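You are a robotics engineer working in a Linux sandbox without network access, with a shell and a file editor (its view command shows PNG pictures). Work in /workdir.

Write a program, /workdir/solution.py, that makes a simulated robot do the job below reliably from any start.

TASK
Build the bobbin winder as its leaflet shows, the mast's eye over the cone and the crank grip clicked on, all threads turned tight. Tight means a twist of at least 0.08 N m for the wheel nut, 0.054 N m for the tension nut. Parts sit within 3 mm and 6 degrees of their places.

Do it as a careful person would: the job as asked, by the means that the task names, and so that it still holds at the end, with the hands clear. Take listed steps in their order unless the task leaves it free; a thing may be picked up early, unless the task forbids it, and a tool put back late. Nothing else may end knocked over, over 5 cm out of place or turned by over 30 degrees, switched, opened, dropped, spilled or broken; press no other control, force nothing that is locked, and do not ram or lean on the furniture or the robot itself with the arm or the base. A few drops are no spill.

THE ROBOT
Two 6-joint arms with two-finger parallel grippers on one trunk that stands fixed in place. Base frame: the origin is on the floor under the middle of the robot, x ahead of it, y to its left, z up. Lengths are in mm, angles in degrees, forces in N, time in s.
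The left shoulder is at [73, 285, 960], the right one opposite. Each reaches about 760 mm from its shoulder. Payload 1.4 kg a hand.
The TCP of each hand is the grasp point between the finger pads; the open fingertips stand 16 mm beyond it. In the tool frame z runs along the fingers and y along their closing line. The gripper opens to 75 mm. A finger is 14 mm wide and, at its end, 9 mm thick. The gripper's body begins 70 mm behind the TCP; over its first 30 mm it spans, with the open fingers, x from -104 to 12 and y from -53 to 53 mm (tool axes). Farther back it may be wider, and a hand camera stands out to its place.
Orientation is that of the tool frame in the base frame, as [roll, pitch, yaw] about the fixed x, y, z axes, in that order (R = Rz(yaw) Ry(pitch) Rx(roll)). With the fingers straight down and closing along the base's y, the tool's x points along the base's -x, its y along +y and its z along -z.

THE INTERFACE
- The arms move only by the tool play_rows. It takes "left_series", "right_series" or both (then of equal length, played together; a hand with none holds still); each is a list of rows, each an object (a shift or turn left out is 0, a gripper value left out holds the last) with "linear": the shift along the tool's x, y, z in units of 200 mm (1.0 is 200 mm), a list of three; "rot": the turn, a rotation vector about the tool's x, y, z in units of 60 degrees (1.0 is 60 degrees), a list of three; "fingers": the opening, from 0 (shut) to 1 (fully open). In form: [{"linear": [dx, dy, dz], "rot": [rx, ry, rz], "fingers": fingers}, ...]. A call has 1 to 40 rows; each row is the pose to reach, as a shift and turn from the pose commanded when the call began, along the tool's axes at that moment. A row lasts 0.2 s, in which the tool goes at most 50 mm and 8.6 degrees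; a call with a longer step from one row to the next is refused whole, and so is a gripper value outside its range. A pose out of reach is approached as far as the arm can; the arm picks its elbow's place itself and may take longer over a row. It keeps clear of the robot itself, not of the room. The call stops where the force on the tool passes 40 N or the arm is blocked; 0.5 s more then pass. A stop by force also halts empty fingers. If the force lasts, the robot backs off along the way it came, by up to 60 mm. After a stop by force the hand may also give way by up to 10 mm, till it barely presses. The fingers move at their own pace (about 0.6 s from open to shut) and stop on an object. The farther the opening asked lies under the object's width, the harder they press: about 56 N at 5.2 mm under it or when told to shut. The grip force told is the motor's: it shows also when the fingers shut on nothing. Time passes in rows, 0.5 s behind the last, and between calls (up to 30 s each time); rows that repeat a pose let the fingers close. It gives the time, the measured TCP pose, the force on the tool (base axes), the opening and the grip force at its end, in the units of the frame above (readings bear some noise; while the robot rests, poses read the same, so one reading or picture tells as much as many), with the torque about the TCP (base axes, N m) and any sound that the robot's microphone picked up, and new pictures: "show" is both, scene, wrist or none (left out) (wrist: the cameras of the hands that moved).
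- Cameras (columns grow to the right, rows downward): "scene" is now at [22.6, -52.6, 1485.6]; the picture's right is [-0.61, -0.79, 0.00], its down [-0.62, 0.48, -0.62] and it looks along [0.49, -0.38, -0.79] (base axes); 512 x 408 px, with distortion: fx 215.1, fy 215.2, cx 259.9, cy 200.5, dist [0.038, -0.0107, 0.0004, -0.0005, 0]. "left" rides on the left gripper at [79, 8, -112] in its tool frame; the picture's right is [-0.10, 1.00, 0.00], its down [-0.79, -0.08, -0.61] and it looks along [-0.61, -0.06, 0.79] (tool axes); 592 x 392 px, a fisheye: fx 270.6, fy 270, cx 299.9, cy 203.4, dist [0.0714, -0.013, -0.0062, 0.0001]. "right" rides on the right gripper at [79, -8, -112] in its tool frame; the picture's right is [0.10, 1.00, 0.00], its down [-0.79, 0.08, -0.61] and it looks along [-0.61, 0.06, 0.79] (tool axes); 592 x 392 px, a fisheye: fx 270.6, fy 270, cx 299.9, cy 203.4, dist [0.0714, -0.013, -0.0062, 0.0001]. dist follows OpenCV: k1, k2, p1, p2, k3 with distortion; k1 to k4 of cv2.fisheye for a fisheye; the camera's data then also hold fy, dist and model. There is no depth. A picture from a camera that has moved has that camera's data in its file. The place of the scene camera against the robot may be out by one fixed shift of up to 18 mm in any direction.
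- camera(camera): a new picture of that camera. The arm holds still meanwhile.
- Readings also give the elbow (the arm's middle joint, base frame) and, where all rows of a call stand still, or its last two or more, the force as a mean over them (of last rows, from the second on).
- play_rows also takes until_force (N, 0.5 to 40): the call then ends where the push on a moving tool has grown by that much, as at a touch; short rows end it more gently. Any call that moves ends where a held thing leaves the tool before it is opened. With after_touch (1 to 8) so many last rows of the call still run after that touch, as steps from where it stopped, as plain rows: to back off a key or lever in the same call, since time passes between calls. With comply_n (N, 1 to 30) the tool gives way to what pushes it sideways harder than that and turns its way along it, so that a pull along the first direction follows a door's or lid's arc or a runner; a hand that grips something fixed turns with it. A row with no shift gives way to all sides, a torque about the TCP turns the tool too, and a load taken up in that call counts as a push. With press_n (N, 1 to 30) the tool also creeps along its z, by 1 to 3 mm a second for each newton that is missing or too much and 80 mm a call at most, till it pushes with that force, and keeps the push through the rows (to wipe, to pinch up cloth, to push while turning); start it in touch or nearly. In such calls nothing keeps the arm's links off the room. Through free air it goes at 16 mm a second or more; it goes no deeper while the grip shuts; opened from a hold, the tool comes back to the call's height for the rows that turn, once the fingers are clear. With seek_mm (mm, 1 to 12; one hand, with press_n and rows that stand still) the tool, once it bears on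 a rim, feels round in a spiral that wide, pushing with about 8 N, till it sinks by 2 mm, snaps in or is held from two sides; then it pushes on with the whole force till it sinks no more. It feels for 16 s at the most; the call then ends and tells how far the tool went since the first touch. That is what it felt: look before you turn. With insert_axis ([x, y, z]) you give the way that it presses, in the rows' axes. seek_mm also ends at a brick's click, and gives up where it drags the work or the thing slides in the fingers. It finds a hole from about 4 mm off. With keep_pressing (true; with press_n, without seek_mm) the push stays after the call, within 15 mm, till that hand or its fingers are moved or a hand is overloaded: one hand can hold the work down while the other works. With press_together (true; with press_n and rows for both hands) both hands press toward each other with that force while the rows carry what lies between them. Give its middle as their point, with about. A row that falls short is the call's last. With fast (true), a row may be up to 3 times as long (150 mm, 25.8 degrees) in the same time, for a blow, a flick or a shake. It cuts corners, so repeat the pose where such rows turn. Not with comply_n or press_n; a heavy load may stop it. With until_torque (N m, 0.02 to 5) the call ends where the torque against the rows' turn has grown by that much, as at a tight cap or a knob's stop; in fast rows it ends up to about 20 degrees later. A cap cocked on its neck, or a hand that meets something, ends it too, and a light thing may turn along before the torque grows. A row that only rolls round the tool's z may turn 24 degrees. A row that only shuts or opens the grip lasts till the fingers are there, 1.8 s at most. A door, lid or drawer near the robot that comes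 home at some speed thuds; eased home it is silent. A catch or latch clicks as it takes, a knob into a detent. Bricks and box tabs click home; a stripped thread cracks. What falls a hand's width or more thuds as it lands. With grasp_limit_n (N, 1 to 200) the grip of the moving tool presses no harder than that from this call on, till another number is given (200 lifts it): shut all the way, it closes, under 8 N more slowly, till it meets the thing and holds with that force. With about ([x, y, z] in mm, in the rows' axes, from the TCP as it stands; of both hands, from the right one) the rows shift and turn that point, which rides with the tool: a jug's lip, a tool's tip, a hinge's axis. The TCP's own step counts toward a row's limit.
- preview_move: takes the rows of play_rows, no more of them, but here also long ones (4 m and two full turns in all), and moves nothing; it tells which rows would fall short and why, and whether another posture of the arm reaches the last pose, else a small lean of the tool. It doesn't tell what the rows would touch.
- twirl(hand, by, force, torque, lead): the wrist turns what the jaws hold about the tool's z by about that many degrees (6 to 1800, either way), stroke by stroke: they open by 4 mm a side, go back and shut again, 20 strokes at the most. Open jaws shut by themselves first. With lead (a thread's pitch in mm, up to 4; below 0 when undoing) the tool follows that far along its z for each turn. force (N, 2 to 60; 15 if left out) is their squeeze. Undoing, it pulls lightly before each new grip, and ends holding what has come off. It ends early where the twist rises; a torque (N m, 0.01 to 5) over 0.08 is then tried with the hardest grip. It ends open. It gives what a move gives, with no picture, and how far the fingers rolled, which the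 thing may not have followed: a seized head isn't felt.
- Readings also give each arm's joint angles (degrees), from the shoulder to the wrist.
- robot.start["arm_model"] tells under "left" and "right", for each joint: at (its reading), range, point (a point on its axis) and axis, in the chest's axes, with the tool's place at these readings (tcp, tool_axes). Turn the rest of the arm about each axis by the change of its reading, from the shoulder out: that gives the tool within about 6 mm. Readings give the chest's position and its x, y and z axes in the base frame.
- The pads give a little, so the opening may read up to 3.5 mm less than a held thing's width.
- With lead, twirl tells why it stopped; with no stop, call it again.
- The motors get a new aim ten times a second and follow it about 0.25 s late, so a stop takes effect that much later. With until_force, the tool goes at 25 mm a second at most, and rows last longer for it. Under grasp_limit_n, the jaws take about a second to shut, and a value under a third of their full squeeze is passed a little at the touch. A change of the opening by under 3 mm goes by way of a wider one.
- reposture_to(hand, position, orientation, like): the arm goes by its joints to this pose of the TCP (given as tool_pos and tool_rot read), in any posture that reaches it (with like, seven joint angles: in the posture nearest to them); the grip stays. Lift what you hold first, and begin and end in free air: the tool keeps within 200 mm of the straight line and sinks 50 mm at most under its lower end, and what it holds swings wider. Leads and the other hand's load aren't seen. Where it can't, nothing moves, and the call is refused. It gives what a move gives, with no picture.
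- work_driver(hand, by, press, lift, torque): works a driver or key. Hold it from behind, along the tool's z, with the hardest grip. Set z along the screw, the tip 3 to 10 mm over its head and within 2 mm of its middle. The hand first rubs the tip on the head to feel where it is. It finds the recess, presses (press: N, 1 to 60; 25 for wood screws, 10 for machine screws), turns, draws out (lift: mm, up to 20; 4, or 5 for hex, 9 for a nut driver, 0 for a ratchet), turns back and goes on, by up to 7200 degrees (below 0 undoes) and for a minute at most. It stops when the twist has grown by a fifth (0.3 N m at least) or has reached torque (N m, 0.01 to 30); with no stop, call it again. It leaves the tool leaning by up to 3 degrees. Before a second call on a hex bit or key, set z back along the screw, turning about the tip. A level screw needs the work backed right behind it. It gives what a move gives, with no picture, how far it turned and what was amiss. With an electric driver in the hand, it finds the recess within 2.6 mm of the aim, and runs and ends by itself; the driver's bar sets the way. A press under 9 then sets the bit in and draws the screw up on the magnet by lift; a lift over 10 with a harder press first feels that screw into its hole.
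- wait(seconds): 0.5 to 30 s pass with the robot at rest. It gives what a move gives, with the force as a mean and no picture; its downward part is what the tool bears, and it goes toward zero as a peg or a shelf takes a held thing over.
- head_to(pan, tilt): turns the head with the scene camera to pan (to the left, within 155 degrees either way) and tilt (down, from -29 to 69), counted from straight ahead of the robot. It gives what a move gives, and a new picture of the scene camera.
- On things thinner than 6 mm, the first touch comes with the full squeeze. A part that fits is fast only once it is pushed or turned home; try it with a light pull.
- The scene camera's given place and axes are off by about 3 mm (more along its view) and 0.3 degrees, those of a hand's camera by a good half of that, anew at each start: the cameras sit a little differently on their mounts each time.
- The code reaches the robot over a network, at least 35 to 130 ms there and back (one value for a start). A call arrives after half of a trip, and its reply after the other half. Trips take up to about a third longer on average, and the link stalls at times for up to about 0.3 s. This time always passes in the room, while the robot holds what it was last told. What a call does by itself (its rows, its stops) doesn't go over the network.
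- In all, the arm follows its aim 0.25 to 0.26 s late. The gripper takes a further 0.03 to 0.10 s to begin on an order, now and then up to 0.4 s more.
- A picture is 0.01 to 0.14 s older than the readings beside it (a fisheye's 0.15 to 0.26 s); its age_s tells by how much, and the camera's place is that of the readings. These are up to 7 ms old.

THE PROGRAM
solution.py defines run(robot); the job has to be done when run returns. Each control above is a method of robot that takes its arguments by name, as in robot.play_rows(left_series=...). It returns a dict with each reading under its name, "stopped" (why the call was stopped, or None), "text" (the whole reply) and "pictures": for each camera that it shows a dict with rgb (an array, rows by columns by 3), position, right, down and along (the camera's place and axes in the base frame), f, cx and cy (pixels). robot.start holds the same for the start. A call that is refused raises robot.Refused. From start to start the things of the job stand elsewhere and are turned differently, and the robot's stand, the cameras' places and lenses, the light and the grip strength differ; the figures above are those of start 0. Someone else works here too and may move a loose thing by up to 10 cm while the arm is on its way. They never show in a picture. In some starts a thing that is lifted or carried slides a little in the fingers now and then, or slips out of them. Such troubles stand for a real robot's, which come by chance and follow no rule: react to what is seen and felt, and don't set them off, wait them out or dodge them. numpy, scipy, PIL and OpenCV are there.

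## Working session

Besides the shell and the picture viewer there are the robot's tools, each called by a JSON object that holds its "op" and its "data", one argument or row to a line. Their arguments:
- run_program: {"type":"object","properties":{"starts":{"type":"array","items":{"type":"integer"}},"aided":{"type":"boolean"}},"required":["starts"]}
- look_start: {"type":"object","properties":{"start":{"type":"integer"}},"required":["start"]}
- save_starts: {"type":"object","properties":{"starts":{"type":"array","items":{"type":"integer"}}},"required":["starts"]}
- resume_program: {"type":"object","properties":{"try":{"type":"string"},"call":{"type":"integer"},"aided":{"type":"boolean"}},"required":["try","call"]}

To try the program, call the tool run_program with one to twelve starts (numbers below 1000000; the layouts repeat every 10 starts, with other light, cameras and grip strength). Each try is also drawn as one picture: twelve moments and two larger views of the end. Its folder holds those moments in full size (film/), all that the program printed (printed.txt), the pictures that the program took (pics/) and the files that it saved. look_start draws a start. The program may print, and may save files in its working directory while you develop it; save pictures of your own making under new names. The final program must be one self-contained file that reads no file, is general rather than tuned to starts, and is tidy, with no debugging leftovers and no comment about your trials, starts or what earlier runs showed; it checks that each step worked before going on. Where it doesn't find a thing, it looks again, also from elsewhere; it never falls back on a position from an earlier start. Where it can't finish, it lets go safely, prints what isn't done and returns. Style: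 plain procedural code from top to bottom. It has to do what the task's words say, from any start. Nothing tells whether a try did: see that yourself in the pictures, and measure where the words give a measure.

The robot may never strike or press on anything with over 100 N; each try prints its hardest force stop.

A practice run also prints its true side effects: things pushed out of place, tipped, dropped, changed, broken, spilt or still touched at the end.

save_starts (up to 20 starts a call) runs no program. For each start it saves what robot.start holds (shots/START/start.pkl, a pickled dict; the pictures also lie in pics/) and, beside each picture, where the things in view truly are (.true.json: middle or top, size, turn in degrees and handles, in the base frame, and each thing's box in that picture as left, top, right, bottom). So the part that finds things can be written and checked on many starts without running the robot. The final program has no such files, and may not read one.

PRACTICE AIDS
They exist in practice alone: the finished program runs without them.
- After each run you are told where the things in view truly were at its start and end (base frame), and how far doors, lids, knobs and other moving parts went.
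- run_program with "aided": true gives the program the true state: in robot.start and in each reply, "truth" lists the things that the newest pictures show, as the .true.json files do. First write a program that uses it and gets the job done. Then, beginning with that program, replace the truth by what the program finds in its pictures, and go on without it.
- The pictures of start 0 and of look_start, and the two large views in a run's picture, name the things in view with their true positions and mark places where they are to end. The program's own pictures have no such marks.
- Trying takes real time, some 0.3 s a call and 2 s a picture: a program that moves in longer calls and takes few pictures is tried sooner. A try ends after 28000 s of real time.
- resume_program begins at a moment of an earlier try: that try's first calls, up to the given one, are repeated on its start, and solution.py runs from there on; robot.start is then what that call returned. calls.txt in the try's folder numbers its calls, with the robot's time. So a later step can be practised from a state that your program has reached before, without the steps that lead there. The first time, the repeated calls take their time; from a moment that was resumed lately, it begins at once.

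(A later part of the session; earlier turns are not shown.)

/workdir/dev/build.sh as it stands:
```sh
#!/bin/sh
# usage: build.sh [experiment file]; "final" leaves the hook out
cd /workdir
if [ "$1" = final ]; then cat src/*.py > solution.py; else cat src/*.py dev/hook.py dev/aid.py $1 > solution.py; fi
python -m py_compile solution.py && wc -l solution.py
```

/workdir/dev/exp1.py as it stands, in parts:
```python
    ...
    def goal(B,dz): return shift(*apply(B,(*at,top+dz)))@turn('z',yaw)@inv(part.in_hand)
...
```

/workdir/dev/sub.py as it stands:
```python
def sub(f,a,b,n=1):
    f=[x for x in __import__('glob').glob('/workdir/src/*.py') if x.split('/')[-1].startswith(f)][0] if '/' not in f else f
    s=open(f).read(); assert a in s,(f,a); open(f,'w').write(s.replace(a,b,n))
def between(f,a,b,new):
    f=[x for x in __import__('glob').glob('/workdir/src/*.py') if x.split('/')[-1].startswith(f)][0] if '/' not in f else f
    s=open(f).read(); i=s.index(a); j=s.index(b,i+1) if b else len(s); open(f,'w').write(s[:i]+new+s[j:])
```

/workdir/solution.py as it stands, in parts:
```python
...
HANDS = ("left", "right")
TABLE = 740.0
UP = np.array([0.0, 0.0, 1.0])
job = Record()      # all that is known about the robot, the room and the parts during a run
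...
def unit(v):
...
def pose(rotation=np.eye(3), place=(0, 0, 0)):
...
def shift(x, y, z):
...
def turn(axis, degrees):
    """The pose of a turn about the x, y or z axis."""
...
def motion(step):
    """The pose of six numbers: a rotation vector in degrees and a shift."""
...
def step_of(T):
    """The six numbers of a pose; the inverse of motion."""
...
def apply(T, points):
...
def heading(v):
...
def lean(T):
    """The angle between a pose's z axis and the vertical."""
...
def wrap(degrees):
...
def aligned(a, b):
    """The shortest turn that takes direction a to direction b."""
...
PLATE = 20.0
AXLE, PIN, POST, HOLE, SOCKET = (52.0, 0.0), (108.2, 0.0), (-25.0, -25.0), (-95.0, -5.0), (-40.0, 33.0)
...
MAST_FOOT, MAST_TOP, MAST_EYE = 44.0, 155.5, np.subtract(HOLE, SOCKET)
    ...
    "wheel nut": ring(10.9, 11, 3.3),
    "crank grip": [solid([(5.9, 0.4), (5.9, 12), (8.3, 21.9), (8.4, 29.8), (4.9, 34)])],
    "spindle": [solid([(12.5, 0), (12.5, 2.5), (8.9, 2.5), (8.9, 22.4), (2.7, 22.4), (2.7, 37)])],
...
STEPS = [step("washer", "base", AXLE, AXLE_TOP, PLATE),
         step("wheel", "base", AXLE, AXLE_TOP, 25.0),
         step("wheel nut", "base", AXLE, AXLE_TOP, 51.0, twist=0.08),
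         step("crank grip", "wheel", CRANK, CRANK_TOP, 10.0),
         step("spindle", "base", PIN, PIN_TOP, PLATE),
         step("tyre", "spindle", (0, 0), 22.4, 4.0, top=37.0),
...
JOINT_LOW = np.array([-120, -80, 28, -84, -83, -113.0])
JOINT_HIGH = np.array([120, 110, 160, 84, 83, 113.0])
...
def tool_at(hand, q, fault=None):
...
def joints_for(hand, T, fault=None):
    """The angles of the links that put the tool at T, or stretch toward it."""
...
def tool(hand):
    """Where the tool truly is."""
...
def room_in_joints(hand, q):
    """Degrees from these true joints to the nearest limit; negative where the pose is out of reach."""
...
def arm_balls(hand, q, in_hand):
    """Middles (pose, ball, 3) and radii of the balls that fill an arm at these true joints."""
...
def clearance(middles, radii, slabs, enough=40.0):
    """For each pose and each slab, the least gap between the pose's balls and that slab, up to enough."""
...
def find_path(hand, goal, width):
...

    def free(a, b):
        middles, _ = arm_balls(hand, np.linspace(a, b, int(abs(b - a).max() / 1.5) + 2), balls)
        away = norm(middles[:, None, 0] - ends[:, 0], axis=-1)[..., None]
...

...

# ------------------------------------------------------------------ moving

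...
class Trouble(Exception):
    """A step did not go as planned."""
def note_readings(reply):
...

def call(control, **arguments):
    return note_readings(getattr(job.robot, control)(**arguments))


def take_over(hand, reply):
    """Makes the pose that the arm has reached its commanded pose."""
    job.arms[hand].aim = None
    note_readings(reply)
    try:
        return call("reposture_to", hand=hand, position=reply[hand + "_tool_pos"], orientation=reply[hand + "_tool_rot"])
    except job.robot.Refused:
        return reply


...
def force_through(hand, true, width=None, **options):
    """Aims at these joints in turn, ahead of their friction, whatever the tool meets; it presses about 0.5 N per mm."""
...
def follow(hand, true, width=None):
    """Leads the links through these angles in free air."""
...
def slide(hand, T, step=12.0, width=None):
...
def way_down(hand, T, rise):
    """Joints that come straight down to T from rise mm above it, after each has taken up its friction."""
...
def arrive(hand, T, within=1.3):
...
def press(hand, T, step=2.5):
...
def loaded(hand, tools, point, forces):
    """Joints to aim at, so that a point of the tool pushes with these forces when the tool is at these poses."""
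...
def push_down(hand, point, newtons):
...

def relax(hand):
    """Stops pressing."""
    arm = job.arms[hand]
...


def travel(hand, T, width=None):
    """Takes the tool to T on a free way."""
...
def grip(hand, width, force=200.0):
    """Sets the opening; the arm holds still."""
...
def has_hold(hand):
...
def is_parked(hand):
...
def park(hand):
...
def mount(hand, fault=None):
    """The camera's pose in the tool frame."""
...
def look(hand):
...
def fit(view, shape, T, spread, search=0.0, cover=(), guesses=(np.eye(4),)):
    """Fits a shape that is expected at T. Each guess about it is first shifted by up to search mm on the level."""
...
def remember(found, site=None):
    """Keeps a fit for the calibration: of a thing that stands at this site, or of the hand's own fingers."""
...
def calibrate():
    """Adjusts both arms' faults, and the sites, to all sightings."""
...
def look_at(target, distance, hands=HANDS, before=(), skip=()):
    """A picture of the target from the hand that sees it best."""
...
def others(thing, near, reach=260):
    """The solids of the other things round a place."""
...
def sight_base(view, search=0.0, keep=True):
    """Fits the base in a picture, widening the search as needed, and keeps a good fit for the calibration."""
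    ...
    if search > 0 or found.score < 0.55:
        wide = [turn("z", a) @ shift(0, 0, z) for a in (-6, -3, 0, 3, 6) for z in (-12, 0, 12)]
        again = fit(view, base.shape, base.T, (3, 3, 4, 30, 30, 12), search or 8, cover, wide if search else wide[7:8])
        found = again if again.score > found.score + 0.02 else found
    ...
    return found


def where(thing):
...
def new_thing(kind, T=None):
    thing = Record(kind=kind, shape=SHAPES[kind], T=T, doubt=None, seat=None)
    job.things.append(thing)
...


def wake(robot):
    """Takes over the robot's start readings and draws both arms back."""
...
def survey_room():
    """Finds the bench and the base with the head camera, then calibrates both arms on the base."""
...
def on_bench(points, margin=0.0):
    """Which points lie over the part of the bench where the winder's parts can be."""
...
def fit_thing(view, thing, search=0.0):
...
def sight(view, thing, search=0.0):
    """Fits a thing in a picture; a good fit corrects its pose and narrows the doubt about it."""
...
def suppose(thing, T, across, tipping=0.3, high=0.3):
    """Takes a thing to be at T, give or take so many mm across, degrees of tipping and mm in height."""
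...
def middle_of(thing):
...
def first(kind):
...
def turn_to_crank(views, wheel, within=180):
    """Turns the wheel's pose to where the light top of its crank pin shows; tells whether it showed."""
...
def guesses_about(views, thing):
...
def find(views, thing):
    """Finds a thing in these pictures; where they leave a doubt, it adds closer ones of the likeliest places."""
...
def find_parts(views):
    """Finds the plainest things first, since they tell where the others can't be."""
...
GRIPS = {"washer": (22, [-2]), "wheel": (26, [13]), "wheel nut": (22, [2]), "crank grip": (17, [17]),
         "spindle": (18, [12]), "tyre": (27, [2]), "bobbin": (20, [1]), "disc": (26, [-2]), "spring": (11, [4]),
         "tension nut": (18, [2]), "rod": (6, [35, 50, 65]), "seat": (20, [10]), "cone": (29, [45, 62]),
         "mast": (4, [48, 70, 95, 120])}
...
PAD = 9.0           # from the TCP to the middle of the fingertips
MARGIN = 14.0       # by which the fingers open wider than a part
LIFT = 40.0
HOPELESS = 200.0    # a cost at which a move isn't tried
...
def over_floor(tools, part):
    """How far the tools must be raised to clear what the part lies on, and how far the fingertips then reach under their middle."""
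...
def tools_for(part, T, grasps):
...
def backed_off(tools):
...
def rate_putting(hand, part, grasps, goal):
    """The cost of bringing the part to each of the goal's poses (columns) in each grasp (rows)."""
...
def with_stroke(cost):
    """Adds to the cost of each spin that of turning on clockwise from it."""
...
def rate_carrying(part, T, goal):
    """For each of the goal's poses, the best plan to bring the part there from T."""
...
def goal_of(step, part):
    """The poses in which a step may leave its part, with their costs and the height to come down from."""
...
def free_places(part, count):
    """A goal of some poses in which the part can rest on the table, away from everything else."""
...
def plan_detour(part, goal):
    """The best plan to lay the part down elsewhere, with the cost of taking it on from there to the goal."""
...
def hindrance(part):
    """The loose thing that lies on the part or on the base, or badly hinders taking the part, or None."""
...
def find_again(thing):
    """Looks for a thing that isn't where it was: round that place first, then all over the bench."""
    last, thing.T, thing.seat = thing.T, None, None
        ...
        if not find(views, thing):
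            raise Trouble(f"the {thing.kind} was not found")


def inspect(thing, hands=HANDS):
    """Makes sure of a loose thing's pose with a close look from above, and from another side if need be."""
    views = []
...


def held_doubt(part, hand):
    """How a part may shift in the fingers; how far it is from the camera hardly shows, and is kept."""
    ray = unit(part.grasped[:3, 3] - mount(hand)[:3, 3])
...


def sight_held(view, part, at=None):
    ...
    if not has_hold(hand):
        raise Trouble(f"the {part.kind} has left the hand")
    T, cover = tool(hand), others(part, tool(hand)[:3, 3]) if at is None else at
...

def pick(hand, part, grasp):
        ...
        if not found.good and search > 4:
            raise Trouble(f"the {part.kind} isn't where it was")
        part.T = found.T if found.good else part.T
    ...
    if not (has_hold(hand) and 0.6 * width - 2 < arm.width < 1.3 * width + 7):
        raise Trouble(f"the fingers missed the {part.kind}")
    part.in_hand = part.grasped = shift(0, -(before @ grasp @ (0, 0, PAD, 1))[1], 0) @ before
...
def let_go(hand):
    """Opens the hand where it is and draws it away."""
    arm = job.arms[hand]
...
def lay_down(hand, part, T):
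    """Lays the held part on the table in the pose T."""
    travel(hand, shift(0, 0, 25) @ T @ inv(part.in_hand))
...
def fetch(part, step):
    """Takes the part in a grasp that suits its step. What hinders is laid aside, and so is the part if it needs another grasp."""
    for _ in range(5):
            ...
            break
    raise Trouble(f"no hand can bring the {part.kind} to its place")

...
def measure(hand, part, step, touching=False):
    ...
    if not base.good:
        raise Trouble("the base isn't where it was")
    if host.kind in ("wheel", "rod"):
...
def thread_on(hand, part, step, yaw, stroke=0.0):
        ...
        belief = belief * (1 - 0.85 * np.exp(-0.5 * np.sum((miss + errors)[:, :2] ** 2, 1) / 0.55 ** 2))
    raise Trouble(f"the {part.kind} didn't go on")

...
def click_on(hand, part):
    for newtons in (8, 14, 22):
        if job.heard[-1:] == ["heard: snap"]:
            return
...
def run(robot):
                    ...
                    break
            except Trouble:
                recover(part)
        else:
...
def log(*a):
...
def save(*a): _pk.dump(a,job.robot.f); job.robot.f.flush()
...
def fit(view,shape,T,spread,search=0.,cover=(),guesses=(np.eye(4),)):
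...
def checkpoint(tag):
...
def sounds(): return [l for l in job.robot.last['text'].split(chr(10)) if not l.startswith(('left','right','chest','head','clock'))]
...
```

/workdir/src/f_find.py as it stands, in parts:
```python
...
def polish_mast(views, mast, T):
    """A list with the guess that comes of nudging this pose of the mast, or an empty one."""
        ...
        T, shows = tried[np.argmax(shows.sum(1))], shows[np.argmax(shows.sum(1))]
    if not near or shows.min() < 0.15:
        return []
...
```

View /workdir/out/a.png

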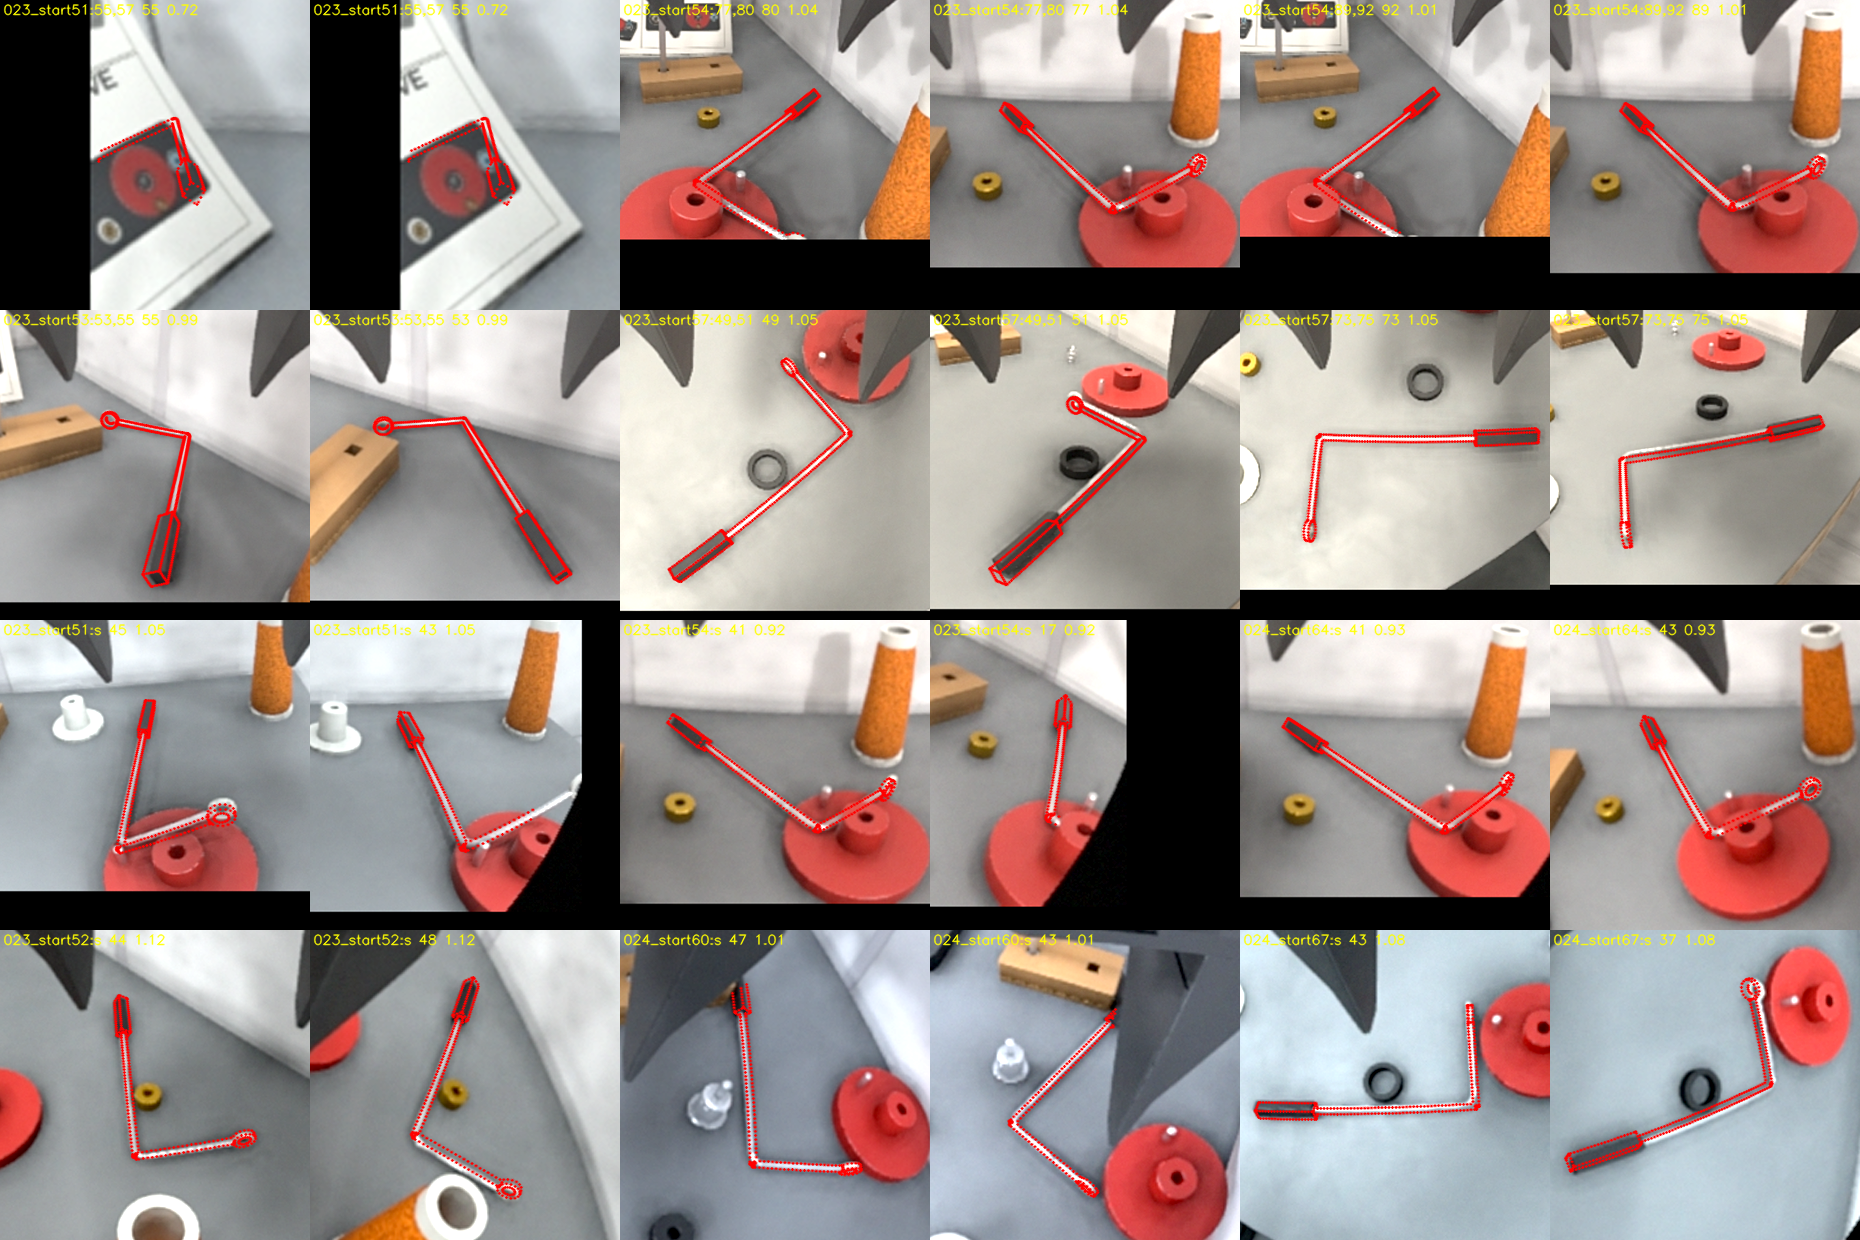

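```bash
cd /workdir; cat > src/h_handle.py <<'E'


# ------------------------------------------------------------------ making sure of a thing

HOLDERS = {"washer": "board", "disc": "board", "rod": "block"}


def recalibrate():
    calibrate()
    for thing in job.things:
        if thing.seat is not None:
            thing.T = job.base.T @ thing.seat


def find_base_again():
    """Looks for the base round its last place. If it has moved, the earlier sightings keep the old site."""
    views = []
    for distance, search in ((260, 20), (380, 110), (380, 110)):
        views.append(look_at(job.base.T[:3, 3] + PLATE * UP, distance, before=views))
        found = sight_base(views[-1], search, keep=False)
        if found.good:
            moved = step_of(inv(job.base.T) @ found.T)
            if norm(moved[2:5] * (2, 1, 1)) > 6:
                old = Record(T=job.base.T)
                for sighting in job.sightings:
                    sighting.site = old if sighting.site is job.base else sighting.site
                job.base.T = old.T @ motion(moved * (0, 0, 1, 1, 1, 0))
            remember(found, job.base)
            return recalibrate()
    raise Trouble("the base was not found")


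def find_again(thing):
    """Looks for a thing that isn't where it was: round that place first, then all over the bench."""
    last, thing.T, thing.seat = thing.T, None, None
    holder = next((t for t in job.things if t.kind == HOLDERS.get(thing.kind)), None)
    views = [] if last is None else [look_at(np.r_[last[:2, 3], TABLE], 260)]
    for more in (list, scan_bench):
        views += more()
        if views and holder:
            stood, holder.T = holder.T, None
            holder.T = holder.T if find(views, holder) else stood
        if views and find(views, thing):
            return
    raise Trouble(f"the {thing.kind} was not found")


def inspect_mast(mast, hands):
    """Settles the lying mast's pose with three pictures by one hand; tells whether it is still there."""
    last, views = mast.T, [look_at(middle_of(mast), 230, hands, skip=[mast])]
    for _ in range(2):
        views.append(look_at(middle_of(mast), 230, [views[0].hand], views, [mast]))
    guesses = polish_mast(views, mast, last) + [g for g in guesses_about(views, mast) if norm((g.T - last)[:3, 3]) < 60]
    best = max(guesses, key=lambda guess: guess.rating, default=Record(rating=0, T=last, doubt=mast.doubt))
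    mast.T, mast.doubt = best.T, best.doubt
    return best.rating > 0.72


def inspect(thing, hands=HANDS):
    """Makes sure of a loose thing's pose with a close look from above, and from another side if need be."""
    views = []
    if thing.T is not None and thing.kind == "mast":
        if inspect_mast(thing, hands):
            return
    elif thing.T is not None:
        suppose(thing, thing.T, 4)
        for _ in range(2):
            views.append(look_at(middle_of(thing), 190, hands, views, [thing]))
            if thing.kind == "wheel" and sight(views[-1], thing, 10).good:
                turn_to_crank(views, thing)
            if sight(views[-1], thing, 10).good:
                return
    find_again(thing)


def anchor(view, keep=True):
    """Corrects a picture's camera pose by the base in it; gives the base's displacement as the arm reads it, or None."""
    found = sight_base(view, keep=keep)
    if found.good:
        offset = found.T @ inv(job.base.T)
        view.T = inv(offset) @ view.T
        return offset
    return None


def set_seat(thing, T):
    thing.T, thing.seat = T, inv(job.base.T) @ T


def sight_crank(view, within):
    """Corrects how the wheel on its axle is turned; tells whether the crank pin showed."""
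    wheel = first("wheel")
    wheel.T = job.base.T @ shift(*AXLE, STEPS[1].rest) @ turn("z", heading(wheel.seat[:3, 0]))
    if not turn_to_crank([view], wheel, within):
        wheel.T = job.base.T @ wheel.seat
        return False
    set_seat(wheel, wheel.T)
    return True


def inspect_crank():
    views, wheel = [], first("wheel")
    for _ in range(3):
        views.append(look_at(middle_of(wheel) + 10 * UP, 190, HANDS, views, [wheel]))
        if anchor(views[-1]) is not None and sight_crank(views[-1], 180):
            return
    raise Trouble("the crank pin was not found")


def held_doubt(part, hand):
    """How a part may shift in the fingers; how far it is from the camera hardly shows, and is kept."""
    ray = unit(part.grasped[:3, 3] - mount(hand)[:3, 3])
    moves = np.array([(0, 0, 0, *1.5 * np.cross(ray, (0, 1, 0))), (0, 0, 0, *0.25 * ray), (0, 0, 0, 0, 1, 0),
                      (0.5, 0, 0, 0, 0, 0), (0, 1, 0, 0, 0, 0), (0, 0, 0.5, 0, 0, 0)])
    steps = step_of(inv(part.grasped) @ shift(0, 0, PAD) @ motion(moves) @ shift(0, 0, -PAD) @ part.grasped)
    spin = np.diag([0, 0, 2.0 * (part.kind in ("mast", "wheel")), 0, 0, 0]) ** 2
    return steps.T @ steps + spin + 1e-4 * np.eye(6), shift(*moves[0, 3:])


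def sight_held(view, part, touching=False):
    """Corrects the pose of a part in the hand, which may have slid or turned there on the way."""
    if not has_hold(view.hand):
        raise Trouble(f"the {part.kind} has left the hand")
    T, (doubt, across) = view.T @ inv(mount(view.hand)), held_doubt(part, view.hand)
    cover, pads = others(part, T[:3, 3]), T @ shift(0, 0, PAD)
    fits = [fit(view, part.shape, T @ start @ part.grasped, doubt, 0, cover) for start in (np.eye(4), across, inv(across))]
    found = fits[np.argmax([f.score for f in fits] + np.array([0.04, 0, 0]))]
    if found.score < 0.8 * part.clearness and not touching:
        slips = [(down, angle) for down in (0, 3, 6, 10) for angle in (0, -10, 10, -22, 22)]
        fits = [fit(view, part.shape, shift(0, 0, -down) @ pads @ turn("y", angle) @ inv(pads) @ T @ part.grasped, 6 * doubt, 0, cover)
                for down, angle in slips]
        again = fits[np.argmax([f.score for f in fits] - abs(np.array(slips)) @ (0.003, 0.003))]
        if again.score > max(found.score + 0.15, 0.5):
            part.slid += norm(((inv(T) @ again.T) - part.grasped)[:3, 3])
            found, part.grasped = again, inv(T) @ again.T
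    part.in_hand = inv(T) @ found.T
    return found


# ------------------------------------------------------------------ taking and laying down

def squeezed(part, before, grasp):
    """A part's pose in the hand once the pads have closed: in their middle, and square to them."""
    pad = apply(grasp, (0, 0, PAD))
    axis = before[:3, :3] @ (UP if norm(pad[:2]) < 5 else np.r_[MAST_EYE, 0])
    square = shift(0, 0, PAD) @ aligned(axis, axis * (1, 0, 1)) @ shift(0, 0, -PAD)
    return square @ shift(0, -apply(before, pad)[1], 0) @ before


def pick(hand, part, grasp, lift=True):
    """Takes a part in this grasp, and lifts it."""
    arm, width = job.arms[hand], GRIPS[part.kind][0]
    travel(hand, backed_off(tools_for(part, part.T, grasp)), width + MARGIN)
    touch = over_floor(part.T @ grasp, part)[0] > 1
    for search in (8, 4, 3, 3):
        found = fit_thing(look(hand), part, search)
        if not found.good and search > 4 and part.seat is None:
            raise Trouble(f"the {part.kind} isn't where it was")
        part.T = found.T if found.good else part.T
        target = tools_for(part, part.T, grasp)
        if norm((tool(hand) - shift(0, 0, 4 * touch) @ target)[:3, 3] * (1, 1, 1 - 0.6 * touch)) < 1.6:
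            break
        arrive(hand, shift(0, 0, 4 * touch) @ target)
    if touch:
        land(hand, target, PAD * UP, 2)
        relax(hand)
    before = inv(tool(hand)) @ part.T
    grip(hand, 0)
    if not (has_hold(hand) and 0.6 * width - 2 < arm.width < 1.3 * width + 7):
        raise Trouble(f"the fingers missed the {part.kind}")
    part.in_hand = part.grasped = squeezed(part, before, grasp)
    arm.holds, part.clearness, part.slid = part, 0.6, 0.0
    if lift:
        part.seat = None
        slide(hand, shift(0, 0, LIFT) @ tool(hand), 8)
        part.clearness = sight_held(look(hand), part).score


def let_go(hand):
    """Opens the hand where it is and draws it away."""
    arm = job.arms[hand]
    relax(hand)
    if arm.holds:
        arm.holds.T = where(arm.holds)
    grip(hand, arm.width + MARGIN)
    arm.holds = None
    ways = [backed_off(tool(hand)), shift(0, 0, 35) @ tool(hand), tool(hand) @ shift(0, 0, -30)]
    slide(hand, next((T for T in ways if room_in_joints(hand, joints_for(hand, T)) > 0), ways[0]), 10)


def lay_down(hand, part, T):
    """Lays the held part on the table in the pose T."""
    travel(hand, shift(0, 0, 25) @ T @ inv(part.in_hand))
    sight_held(look(hand), part)
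    slide(hand, shift(0, 0, 6) @ T @ inv(part.in_hand), 6)
    land(hand, T @ inv(part.in_hand), PAD * UP, 2)
    let_go(hand)
    suppose(part, T, 3)


def put_away(hand):
    """Lays the held part on a free place."""
    part = job.arms[hand].holds
    places = free_places(part, 60)
    costs = rate_putting(hand, part, inv(part.in_hand)[None], places)[0]
    if costs.min() > HOPELESS:
        raise Trouble(f"there is no place for the {part.kind}")
    lay_down(hand, part, places.poses[np.argmin(costs)])


def move_aside(part, plan):
    pick(plan.hand, part, plan.grasp)
    lay_down(plan.hand, part, plan.to)


def fetch(part, step):
    """Takes the part in a grasp that suits its step. What hinders is laid aside, and so is the part if it needs another grasp."""
    for _ in range(5):
        if part.seat is None:
            nearest = rate_carrying(part, part.T, goal_of(step, part))[0] if part.T is not None else None
            inspect(part, [nearest.hand] if nearest and nearest.cost < HOPELESS else HANDS)
        else:
            suppose(part, part.T, 2, 0.5, 1)
        hinders = hindrance(part)
        if hinders:
            inspect(hinders)
            detour = plan_detour(hinders, None)
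            if detour:
                move_aside(hinders, detour)
                continue
        part.goal = goal_of(step, part)
        plan = rate_carrying(part, part.T, part.goal)[0]
        detour = plan_detour(part, part.goal) if plan.cost > 40 and part.seat is None else None
        if detour and detour.cost + detour.onward + 10 < plan.cost:
            move_aside(part, detour)
        elif plan.cost < HOPELESS:
            pick(plan.hand, part, plan.grasp, part.seat is None or part.kind == "mast")
            return plan.hand
        else:
            break
    raise Trouble(f"no hand can bring the {part.kind} to its place")


# ------------------------------------------------------------------ fitting a part on

def plan_work(hand, part, step, attempt):
    """Chooses how the held part is turned on its way in, differently at each attempt, and how far a nut is turned in a stroke."""
    costs = rate_putting(hand, part, inv(part.in_hand)[None], part.goal)[0]
    best = np.argmin((with_stroke(costs) if step.twist else costs) + job.rng.uniform(0, 6 * attempt, len(costs)))
    if costs[best] > HOPELESS:
        raise Trouble(f"the {part.kind} can't be brought to its place in this grasp")
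    stroke = 10.0 * np.argmin(np.r_[costs[best - np.arange(1, 17)] < costs[best] + 25, False]) if step.twist else 0.0
    T = where(part) if part.seat is not None and not step.twist else part.goal.poses[best]
    return Record(hand=hand, part=part, step=step, yaw=heading((inv(job.base.T) @ T)[:3, 0]), stroke=stroke, offset=None,
                  mouth=mouth_of(step), seat=step.rest - step.mouth, clear=20.0 if step.host == "wheel" else 14.0)


def mouth_of(step):
    return pose(job.base.T[:3, :3], apply(first(step.host).T, (*step.at, step.mouth)))


def foot_of(work):
    """The place of the held part's foot, from the mouth."""
    return apply(inv(work.mouth), where(work.part)[:3, 3])


def tool_over(work, place, turned=0.0):
    """The tool's pose with the held part's foot at this place, and turned clockwise by so many degrees."""
    return work.mouth @ pose(place=place) @ turn("z", work.yaw - turned) @ inv(work.part.in_hand)


def measure(work, touching=False):
    """Corrects the mouth, and the part's pose in the hand, by a new picture; gives the foot's place."""
    view, host = look(work.hand), first(work.step.host)
    offset = anchor(view, keep=not touching)
    if offset is None and work.offset is None:
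        raise Trouble("the base isn't where it was")
    if offset is None:
        view.T = inv(work.offset) @ view.T
    else:
        work.offset = offset
    if host.kind == "wheel" and foot_of(work)[2] > 12:
        sight_crank(view, 40)
    if host.kind == "rod":
        found = fit(view, host.shape, job.base.T @ shift(*HOLE, STEPS[11].rest), (1, 1, 0.1, 0.4, 0.4, 0.3), 0, others(host, host.T[:3, 3]))
        if found.score > 0.42 and found.count > 15:
            set_seat(host, found.T)
    sight_held(view, work.part, touching)
    work.mouth = work.offset @ mouth_of(work.step)
    return foot_of(work)


def bear_down(work, newtons):
    push_down(work.hand, work.part.in_hand[:3, 3], newtons)


def rub(work, middle, radius, newtons=2.5):
    """Presses the part down and rubs its foot to and fro through this middle, in all directions."""
    beat = np.arange(1, 40)[:, None] * np.pi / 3
    angle = beat / 13 + job.rng.uniform(0, np.pi)
    way = np.hstack([np.cos(angle), np.sin(angle), 0 * angle]) * (beat < beat[-1])
    twist = 5 * np.sin(beat[:, 0] * 4 / 13) * (work.part.kind == "mast")
    tools = pose(place=radius * np.sin(beat) * way) @ tool_over(work, (*middle[:2], foot_of(work)[2]), twist)
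    force_through(work.hand, loaded(work.hand, tools, work.part.in_hand[:3, 3], newtons * (0.2 * np.cos(beat - 0.5) * way - UP)))


def withdraw(work):
    """Lifts the part off the mouth, gently. If it doesn't come, it counts as mounted."""
    relax(work.hand)
    foot = foot_of(work)
    for height in np.linspace(foot[2], work.clear, int((work.clear - foot[2]) / 9) + 2)[1:]:
        press(work.hand, tool_over(work, (*foot[:2], height), turned_by(work)), 3)
        if foot_of(work)[2] < height - 11:
            set_seat(work.part, inv(work.offset) @ where(work.part))
            raise Trouble(f"the {work.part.kind} is stuck")
    work.part.seat = None


def has_entered(work):
    if -3.5 < foot_of(work)[2] < -2:
        bear_down(work, 4)
    return foot_of(work)[2] < -3.5 and norm(foot_of(work)[:2]) < 6.5


def lower(work):
    """Lowers the entered part bit by bit; where it snags, it is pressed harder and rubbed. Tells whether it got to its seat."""
    cone, snags = work.part.kind == "cone", 0
    middle, slack = foot_of(work) * (0.5, 0.5, 0) * (not cone), 1.8 - min(GRIPS[work.part.kind][1][0], 0)
    for _ in range(30):
        before = foot_of(work)[2]
        if before - work.seat > 3:
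            press(work.hand, tool_over(work, middle + max(before - 9, work.seat - 1) * UP), 3)
            if cone and before - work.seat < 50:
                middle = np.clip(middle - 0.6 * measure(work, True), -4, 4) * (1, 1, 0)
            if before - foot_of(work)[2] > 3:
                continue
        bear_down(work, (5 if before - work.seat < 5 else 3) + 2 * snags)
        if measure(work, True)[2] - work.seat < slack + 0.5 * snags:
            return True
        if before - foot_of(work)[2] < 2:
            snags += 1
            if snags > 4:
                break
            rub(work, middle * (snags % 2 == 0), 1.5 + 0.5 * snags, 2 + 0.5 * snags)
    return False


def click_on(work):
    job.heard = []
    for newtons in (4, 8, 14, 22):
        bear_down(work, newtons)
        if "heard: snap" in job.heard:
            return True
    return False


def goes_home(work):
    """Whether the part that is pressed on the mouth has entered, and could then be brought to its seat."""
    if work.part.kind == "crank grip":
        return "heard: snap" in job.heard[-1:] or has_entered(work) and click_on(work)
    return has_entered(work) and lower(work)


def turned_by(work):
    """How far the hand has turned clockwise from the start of its stroke."""
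    return wrap(work.yaw - heading((inv(work.mouth) @ where(work.part))[:3, 0]) - 80) + 80


def swing(work, place, to, sink=0.0, newtons=0.0, **options):
    """Turns the hand about the nut's axis to this point of its stroke; meanwhile it sinks and presses."""
    share = np.linspace(0, 1, int(abs(to - turned_by(work)) / 7.4) + 2)[1:]
    tools = tool_over(work, place - sink * share[:, None] * UP, to + (turned_by(work) - to) * (1 - share))
    return force_through(work.hand, loaded(work.hand, tools, work.part.in_hand[:3, 3], -newtons * UP), **options)


def catches(work, middle):
    """Turns the nut that is pressed on the thread by a stroke, and tries with a light pull whether it has caught."""
    rub(work, middle, 1.0)
    swing(work, np.r_[middle[:2], foot_of(work)[2]], work.stroke, newtons=2.5)
    relax(work.hand)
    before = measure(work, True)
    press(work.hand, shift(0, 0, 9) @ tool(work.hand))
    return measure(work, True)[2] - before[2] < 2.5


def tighten(work):
    """Turns the nut that has caught, stroke by stroke, until the twist rises early in a stroke that follows a stop."""
    hand, nut, stopped = work.hand, work.part, False
    set_seat(nut, mouth_of(work.step))
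    relax(hand)
    place = foot_of(work) * (0.5, 0.5, 1)
    for _ in range(int(4500 / work.stroke)):
        grip(hand, GRIPS[nut.kind][0] + 10)
        swing(work, place, 0)
        grip(hand, 0, 14)
        if job.arms[hand].width < 0.7 * GRIPS[nut.kind][0]:
            break
        reply = swing(work, place, work.stroke, work.stroke / 360, until_torque=work.step.twist + 0.05)
        if reply["stopped"] and stopped and turned_by(work) < 60 and measure(work, True)[2] - work.seat < 3:
            return
        stopped, place[2] = bool(reply["stopped"]), max(place[2] - turned_by(work) / 360, work.seat - 0.5)
    raise Trouble(f"the {nut.kind} didn't get tight")


def likeliest(errors, belief):
    """The middle of the densest cluster of weighted errors."""
    near = np.exp(-0.5 * np.sum((errors[:300, None, :2] - errors[:, :2]) ** 2, -1) / 0.7 ** 2) * belief
    weights = near[np.argmax(near.sum(1))]
    return weights @ errors / weights.sum()


def put_on(work):
    """Brings the held part into the step's mouth, rubbing it over the rim where it doesn't drop in, and on to its seat.

    A picture hardly tells how far along the camera's ray the part lies. The height of a touch does, and each miss
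    rules some errors out.
    """
    hand, part, step = work.hand, work.part, work.step
    if part.seat is not None:
        foot = measure(work, True)
        if step.twist:
            return tighten(work)
        if click_on(work) if part.kind == "crank grip" else lower(work):
            return None
        withdraw(work)
    travel(hand, tool_over(work, (step.top - step.mouth + work.clear) * UP))
    foot = measure(work)
    ray = unit(foot - apply(inv(work.mouth), (tool(hand) @ mount(hand))[:3, 3]))
    spread = (2.0 if part.kind == "mast" else 1.2) + 0.3 * part.slid
    errors = 0.35 * job.rng.standard_t(3, (2000, 3)) + spread * job.rng.standard_t(3, (2000, 1)) * ray
    belief, error, job.heard = np.ones(len(errors)), np.zeros(3), []
    follow(hand, way_down(hand, tool_over(work, 5 * UP), 7))
    drift = np.clip(0.5 * measure(work), -1.5, 1.5) * (1, 1, 0)
    for attempt in range(8):
        land(hand, tool_over(work, -error - drift), part.in_hand[:3, 3], 2.5)
        if not step.twist and goes_home(work):
            return None
        foot = measure(work, True)
        drift = np.clip(drift + 0.4 * (foot + error), -2.5, 2.5) * (1, 1, 0)
        belief = belief * (np.exp(-0.5 * ((foot + errors)[:, 2] - 0.1) ** 2 / 0.7 ** 2) + 0.1)
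        error = likeliest(errors, belief)
        if step.twist and norm((foot + error)[:2]) < 2 and catches(work, -error - 0.5 * drift):
            return tighten(work)
        for radius in (2, 2.7) if not step.twist and foot[2] > -5 else ():
            rub(work, -error - 0.5 * drift, radius + 0.2 * attempt)
            if goes_home(work):
                return None
        belief = belief * (1 - 0.6 * np.exp(-0.5 * np.sum((errors - error)[:, :2] ** 2, 1) / (0.6 if step.twist else 1.0) ** 2))
        error = likeliest(errors, belief)
        withdraw(work)
        slide(hand, tool_over(work, work.clear * UP), 14)
        measure(work)
        follow(hand, way_down(hand, tool_over(work, 5 * UP - error - drift), 7))
    withdraw(work)
    raise Trouble(f"the {part.kind} didn't go on")


def is_seated(work):
    """Looks from up to three sides whether the part that was let go sits in its place; if not, notes where it is."""
    part, step, views, scores = work.part, work.step, [look(work.hand)], 0
    rises = np.arange(0, 2 - work.seat, 3.0)
    doubt = (1, 1, 1.5, 2, 2, 1) if part.kind == "cone" else (1, 1, 1.5, 0.6, 0.6, 1)
    for count in (1, 2, 3):
        anchor(views[-1])
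        set_seat(part, mouth_of(step) @ shift(0, 0, work.seat) @ turn("z", work.yaw))
        cover = others(part, part.T[:3, 3])
        fits = [fit(views[-1], part.shape, part.T @ shift(0, 0, rise), doubt, 0, cover) for rise in rises]
        scores = scores + np.array([found.score * (found.count > 15) for found in fits])
        if scores[0] > 0.42 * count and scores[0] > scores.max() - 0.12 * count and norm((fits[0].T - part.T)[:3, 3]) < 2.5:
            set_seat(part, fits[0].T)
            return True
        if count < 3:
            views.append(look_at(middle_of(part), 200, HANDS, views, [part]))
    if scores.max() > 3 * 0.42:
        set_seat(part, fits[np.argmax(scores)].T)
        return False
    seat = part.T
    try:
        find_again(part)
    except Trouble:
        set_seat(part, seat)
    return part.seat is not None


def eye_is_over_cone(mast):
    """Looks which way the mounted mast's arm points, and notes it."""
    views, scores = [], 0
    poses = job.base.T @ shift(*SOCKET, STEPS[-1].rest) @ turn("z", np.arange(0, 360, 90))
    for _ in range(2):
        views.append(look_at(apply(mast.T, (0, 0, MAST_TOP - 30)), 210, HANDS, views, [mast]))
        anchor(views[-1])
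        scores = scores + np.array([fit(views[-1], mast.shape[2:], T, (1, 1, 4, 1, 1, 2), 5).score for T in poses])
    best = np.argmax(scores + 0.3 * (np.sum(poses[:, :3, 0] * mast.T[:3, 0], 1) > 0.7))
    set_seat(mast, poses[best])
    return best == 0


def fit_on(part, step, attempt):
    """One attempt at a step of the leaflet; tells whether the part then sits in its place."""
    hand = next((hand for hand in HANDS if job.arms[hand].holds is part), None)
    if step.host == "wheel" and not hand:
        inspect_crank()
    work = plan_work(hand or fetch(part, step), part, step, attempt)
    put_on(work)
    set_seat(part, mouth_of(step) @ shift(0, 0, work.seat) @ turn("z", work.yaw))
    let_go(work.hand)
    seated = is_seated(work)
    recalibrate()
    return seated and (step.kind != "mast" or eye_is_over_cone(part))


def recover(keep=None):
    """Gets both hands clear after trouble, and free of any part but keep."""
    for hand, arm in job.arms.items():
        part = arm.holds
        try:
            if part and part.seat is None and not has_hold(hand):
                part.T, arm.holds = where(part), None
            elif part and part.seat is None:
                relax(hand)
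                slide(hand, shift(0, 0, 25) @ tool(hand), 8)
                if part is not keep and part.kind != "rod":
                    put_away(hand)
            elif not is_parked(hand):
                let_go(hand)
        except Trouble as trouble:
            print(f"The {hand} hand didn't get clear: {trouble}")


def do_step(step):
    part = next(thing for thing in job.things if thing.kind == step.kind and not thing.done)
    for attempt in range(8):
        try:
            if attempt:
                find_base_again()
            part.done = fit_on(part, step, attempt)
            if part.done:
                return
        except Trouble as trouble:
            print(f"Trying the {step.kind} again: {trouble}")
            recover(part if attempt % 2 == 0 else None)
    raise Trouble(f"the {step.kind} could not be fitted")


def run(robot):
    to_do = list(STEPS)
    try:
        wake(robot)
        find_parts(survey_room())
        job.unknown = []
        while to_do:
            do_step(to_do[0])
            to_do.pop(0)
    except Trouble as trouble:
        print(f"Not done ({trouble}):", ", ".join(step.kind for step in to_do))
        recover()
    for hand in HANDS:
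        try:
            park(hand)
        except Trouble as trouble:
            print(f"The {hand} hand isn't parked: {trouble}")
E
python - <<'E'
exec(open('dev/sub.py').read())
sub('c','''def call(control, **arguments):
    return note_readings(getattr(job.robot, control)(**arguments))
''','''def call(control, **arguments):
    try:
        return note_readings(getattr(job.robot, control)(**arguments))
    except job.robot.Refused as refusal:
        raise Trouble(f"{control} was refused: {refusal}") from refusal
''')
sub('c','''    except job.robot.Refused:
        return reply''','''    except Trouble:
        return reply''')
sub('c','''def relax(hand):''','''def land(hand, T, point, newtons):
    """Comes down on the pose T, in which this point of the tool should touch something, and presses straight down."""
    near = way_down(hand, shift(0, 0, 1.5) @ T, 4)
    force_through(hand, np.vstack([near, near[[-1, -1]], loaded(hand, T, point, -newtons * np.array([0.3, 0.6, 1, 1, 1])[:, None] * UP)]))


def relax(hand):''')
between('c','    def free(a, b):','# ------------------------------------------------------------------ moving','''    def free(a, b, margin):
        middles, _ = arm_balls(hand, np.linspace(a, b, int(abs(b - a).max() / 1.5) + 2), balls)
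        away = norm(middles[:, None, 0] - ends[:, 0], axis=-1)[..., None]
        return np.all(clearance(middles, radii, slabs) > np.minimum((end_gaps + margin / 180 * away).min(1) - 2, margin))

    if free(start, goal, 22):
        return [start, goal]
    for count, margin, raised in ((1, 22, False), (2, 22, True), (2, 22, False), (2, 12, True), (2, 12, False), (3, 8, False)):
        share = np.sort(job.rng.uniform(0, 1, (150, count, 1)), 1)
        scatter = job.rng.uniform(0.3, 1.6, (150, 1, 1)) * job.rng.normal([0, -12, 3, 0, 0, 0], [7, 10, 12, 14, 7, 12], (150, count, 6))
        ways = start + share * (goal - start) + scatter
        if raised:
            ways = joints_for(hand, pose(place=job.rng.normal([-15, 0, 90], [35, 35, 40], (150, 2, 3))) @ tool_at(hand, [start, goal]))
        ways = np.clip(ways, JOINT_LOW + 5, JOINT_HIGH - 5)
        ways = ways[clearance(*arm_balls(hand, ways, balls), slabs).min((1, 2)) > margin]
        paths = sorted(([start, *way, goal] for way in ways), key=lambda p: norm(np.diff(p, axis=0), axis=1).sum())
        for path in paths[:40]:
            if all(free(a, b, margin) for a, b in zip(path, path[1:])):
                return path
    return None


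''')
sub('e','doubt=None, seat=None)','doubt=None, seat=None, done=False)')
sub('e','''        wide = [turn("z", a) @ shift(0, 0, z) for a in (-6, -3, 0, 3, 6) for z in (-12, 0, 12)]
        again = fit(view, base.shape, base.T, (3, 3, 4, 30, 30, 12), search or 8, cover, wide if search else wide[7:8])''',
'''        guesses = ([np.eye(4)] if not search else turn("z", np.arange(-24, 25, 3)) if search > 60 else
                   [turn("z", a) @ shift(0, 0, z) for a in (-6, -3, 0, 3, 6) for z in (-12, 0, 12)])
        again = fit(view, base.shape, base.T, (3, 3, 4, 30, 30, 12), search or 8, cover if search < 60 else (), guesses)''')
sub('f','''    if not near or shows.min() < 0.15:''','''    if not near or shows.min() < 0.15 or not on_bench(apply(T, [(0, 0, 20), (0, 0, MAST_TOP)]), -15).all():''')
sub('h','''        foot = measure(work, True)
        if step.twist:
            return tighten(work)''','''        measure(work, True)
        if step.twist:
            return tighten(work)''')
E
cat > dev/aid.py <<'E'
NAMES={'washer':'thrust washer','wheel':'drive wheel','wheel nut':'wheel nut','crank grip':'crank grip','spindle':'winder spindle','tyre':'rubber tyre','bobbin':'plastic bobbin','disc':'tension disc0','disc2':'tension disc1','spring':'tension spring','tension nut':'tension nut','rod':'cone rod','seat':'cone seat','cone':'winding cone'}
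def true_base():
    b=job.robot.truth.get('winder base'); return b and shift(*b['centre'][:2],TABLE)@turn('z',b['yaw'])
def true_of(part,origin=None):
    if true_base() is None or where(part) is None: return None
    n=NAMES.get(part.kind,'thread mast').rstrip('0'); off=true_base()@inv(job.base.T); p=apply(off,where(part)[:3,3])
    ts=[t for t in job.robot.newest if t['name']==n]
    if not ts: return None
    t=min(ts,key=lambda t:norm(np.array(t['centre'])-p)); c=apply(inv(true_base()),t['centre'])
    c=c-[0,0,t['size'][2]/2] if part.kind!='mast' else c-(inv(job.base.T)@where(part))[:3,:3]@[-29,-20.5,79]
    return np.r_[c-(0 if origin is None else origin),t['tilt']].round(1)
def inb(T): return (inv(job.base.T)@T)[:3,3]
def tl(T): return int(round((180-lean(T))*np.sign(-T[2,0])))
def wrapf(name,after=None,before=None):
    f=globals()[name]
    def g(*a,**k):
        if before: before(*a,**k)
        r=f(*a,**k)
        if after: after(r,*a,**k)
        return r
    globals()[name]=g
def caller(n=3): return _sys._getframe(n).f_code.co_name
def _m(r,w,touching=False):
    part=w.part
    log('  touch' if touching else '  near',r.round(1),'true',true_of(part,inb(mouth_of(w.step))),'slip',step_of(inv(part.grasped)@part.in_hand)[3:].round(1),'sc',job.hs,job.bs,*(['SLID',part.slid] if part.slid else []))
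wrapf('measure',_m)
wrapf('sight_held',lambda r,*a,**k:setattr(job,'hs',round(r.score,2)))
wrapf('sight_base',lambda r,*a,**k:setattr(job,'bs',round(r.score,2)))
wrapf('pick',lambda r,hand,part,G,lift=True:log(' picked w',job.arms[hand].width,'sc',getattr(job,'hs',0),'slip',step_of(inv(part.grasped)@part.in_hand).round(1),'err',true_of(part,inb(where(part))),*(['SLID',part.slid] if part.slid else [])),lambda hand,part,G,lift=True:log(' pick',part.kind,hand,'tilt',tl(part.T@G),'at',G[:3,3].round(0)))
def _ft(r,view,thing,search=0.):
    if caller(3)=='pick' or caller(4)=='inspect': log('  see',thing.kind,'pick' if caller(3)=='pick' else 'insp',r.score,r.colour,(r.T-thing.T)[:3,3].round(1))
wrapf('fit_thing',_ft)
wrapf('find',lambda r,views,th:log(' find',th.kind,r,len(views),true_of(th,inb(th.T)) if r else ''))
wrapf('inspect_mast',lambda r,m,h:log(' inspect mast',r,true_of(m,inb(m.T))))
wrapf('find_again',None,lambda th:log(' FIND AGAIN',th.kind))
wrapf('lay_down',lambda r,hand,part,T:log(' laid',part.kind,T[:3,3].round(0),'err',true_of(part,inb(T))))
wrapf('is_seated',lambda r,w:log(' seated',r,'seen',(inb(w.part.T)-inb(mouth_of(w.step))-[0,0,w.seat]).round(1),'true',true_of(w.part,inb(mouth_of(w.step))+[0,0,w.seat])))
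wrapf('plan_work',lambda w,*a:log(' work yaw',w.yaw,'stroke',w.stroke,'tilt',tl(tool_over(w,UP))))
wrapf('sight_crank',lambda r,v,a:log('   crank',r,heading(first('wheel').seat[:3,0])))
wrapf('eye_is_over_cone',lambda r,m:log(' eye',r,heading(m.seat[:3,0])))
wrapf('has_entered',lambda r,w:log('  in?',r,foot_of(w).round(1)))
wrapf('rub',lambda r,w,m,rad,*a:log('  rub',np.round(m[:2],1),rad,foot_of(w).round(1)))
wrapf('lower',lambda r,w:log('  lowered',r))
wrapf('catches',lambda r,w,m:log('  catches',r))
wrapf('withdraw',None,lambda w:log('  withdraw'))
wrapf('bear_down',lambda r,w,n:log('  push',n,foot_of(w).round(1)))
def _o(r,w,place,to,*a,**k):
    if to>0: log('  stroke',round(turned_by(w)),'M',r[w.hand+'_moment'][2],'w',job.arms[w.hand].width,'z',foot_of(w)[2],'STOP' if r['stopped'] else '')
wrapf('swing',_o)
def _c(r,control,**k):
    s=[l for l in sounds() if l.strip() and 'picture' not in l]
    if r.get('stopped') and 'until_torque' not in k or any(w in r['text'] for w in ('click','thud','crack','heard','sound')): log('  TEXT',r.get('stopped'),s)
wrapf('call',_c)
def _sr(views):
    for h in HANDS: log(h,job.arms[h].fault.round(1),sum(s.hand==h and s.site is not None for s in job.sightings))
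    if true_base() is not None: log('base off',step_of(inv(true_base())@job.base.T),'wall',job.wall)
wrapf('survey_room',_sr)
wrapf('find_parts',lambda r,v:checkpoint('survey'))
wrapf('fit_on',lambda r,part,step,n:log('RESULT',step.kind,r,'cpu',int(_time.process_time())),lambda part,step,n:log('STEP',step.kind,n))
wrapf('do_step',lambda r,step:checkpoint(step.kind))
_print=print
def print(*a): log('PRINT',*a); _print(*a)
_QUIET|={'<listcomp>'}
_fit2=fit
def _sv(r,view,part,touching=False): save('fit',view.n,part.kind,r.T,r.T,r.score,r.count,view.T,[])
wrapf('sight_held',_sv)
E
cat > dev/exp10.py <<'E'
def strip_test(r,w):
    if int(_os.getcwd().split('start')[-1])%10 not in (2,6): return
    hand=w.hand; place=foot_of(w); grip(hand,GRIPS[w.part.kind][0]+10); _swing(w,place,0); grip(hand,0); out=[]; job.heard=[]
    m0=job.robot.last[hand+'_moment'][2]
    for a in range(3,int(w.stroke),4):
        force_through(hand,joints_for(hand,tool_over(w,place,a))[None]); rr=job.robot.last
        out.append((a,round(turned_by(w),1),round(rr[hand+'_moment'][2]-m0,2)))
        if job.heard or abs(out[-1][2])>1.0: break
    log('STRIP',out,job.heard)
_swing=swing
wrapf('tighten',strip_test)
E
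dev/build.sh dev/exp10.py; python -m pyflakes solution.py 2>/dev/null | head; sed -n 1,80p dev/plantest.py
```

```text
2332 solution.py
exec(open('/workdir/dev/common.py').read())
S={**pickle.load(open('out/state30.pkl','rb')),**pickle.load(open('out/state35.pkl','rb'))}
def tl(T): return int(round((180-lean(T))*np.sign(-T[2,0])))
def desc(p,T): return f"{p.hand[0]}{p.cost:.0f} t{tl(T@p.grasp)}/{tl(p.to@p.grasp)}" if p.cost<1e4 else 'inf'
for s in map(int,sys.argv[1:]):
    t0=time.time(); job.things,bench,leaflet,wall,fm=S[s]; job.base=job.things[0]; job.unknown=[]; job.sightings=[]; set_room(bench,leaflet,wall,7.)
    job.arms={h:Record(fault=USUAL_FAULT,mount=m,holds=None) for h,(f,m) in fm.items()}; txt=''
    for st in STEPS:
        part=next(t for t in job.things if t.kind==st.kind and t.seat is None); txt+=f' | {st.kind}:'
        for it in range(5):
            goal=goal_of(st,part); h=hindrance(part)
            if h: 
                d=plan_detour(h,None); txt+=f' ASIDE {h.kind} '+(desc(d,h.T) if d else 'NONE')
                if d: h.T=d.to; continue
            p=rate_carrying(part,part.T,goal)[0]
            if p.cost>40 and part.seat is None:
                d=plan_detour(part,goal)
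                if d and d.cost+d.onward+5<p.cost: txt+=f' ({p.cost:.0f}) VIA '+desc(d,part.T); part.T=d.to; continue
            txt+=' '+desc(p,part.T); part.T=p.to; part.seat=inv(job.base.T)@p.to
            if st.twist and p.cost<1e4:
                c=rate_putting(p.hand,part,p.grasp[None],goal)[0]; txt+=f' range{10*(c<c.min()+25).sum()}'
            if st.kind=='mast' and abs(heading(part.seat[:3,0]))>5: txt+=f' yaw{heading(part.seat[:3,0]):.0f}'; continue
            break
    print(s,f'{time.time()-t0:.0f}s',txt,flush=True)
```

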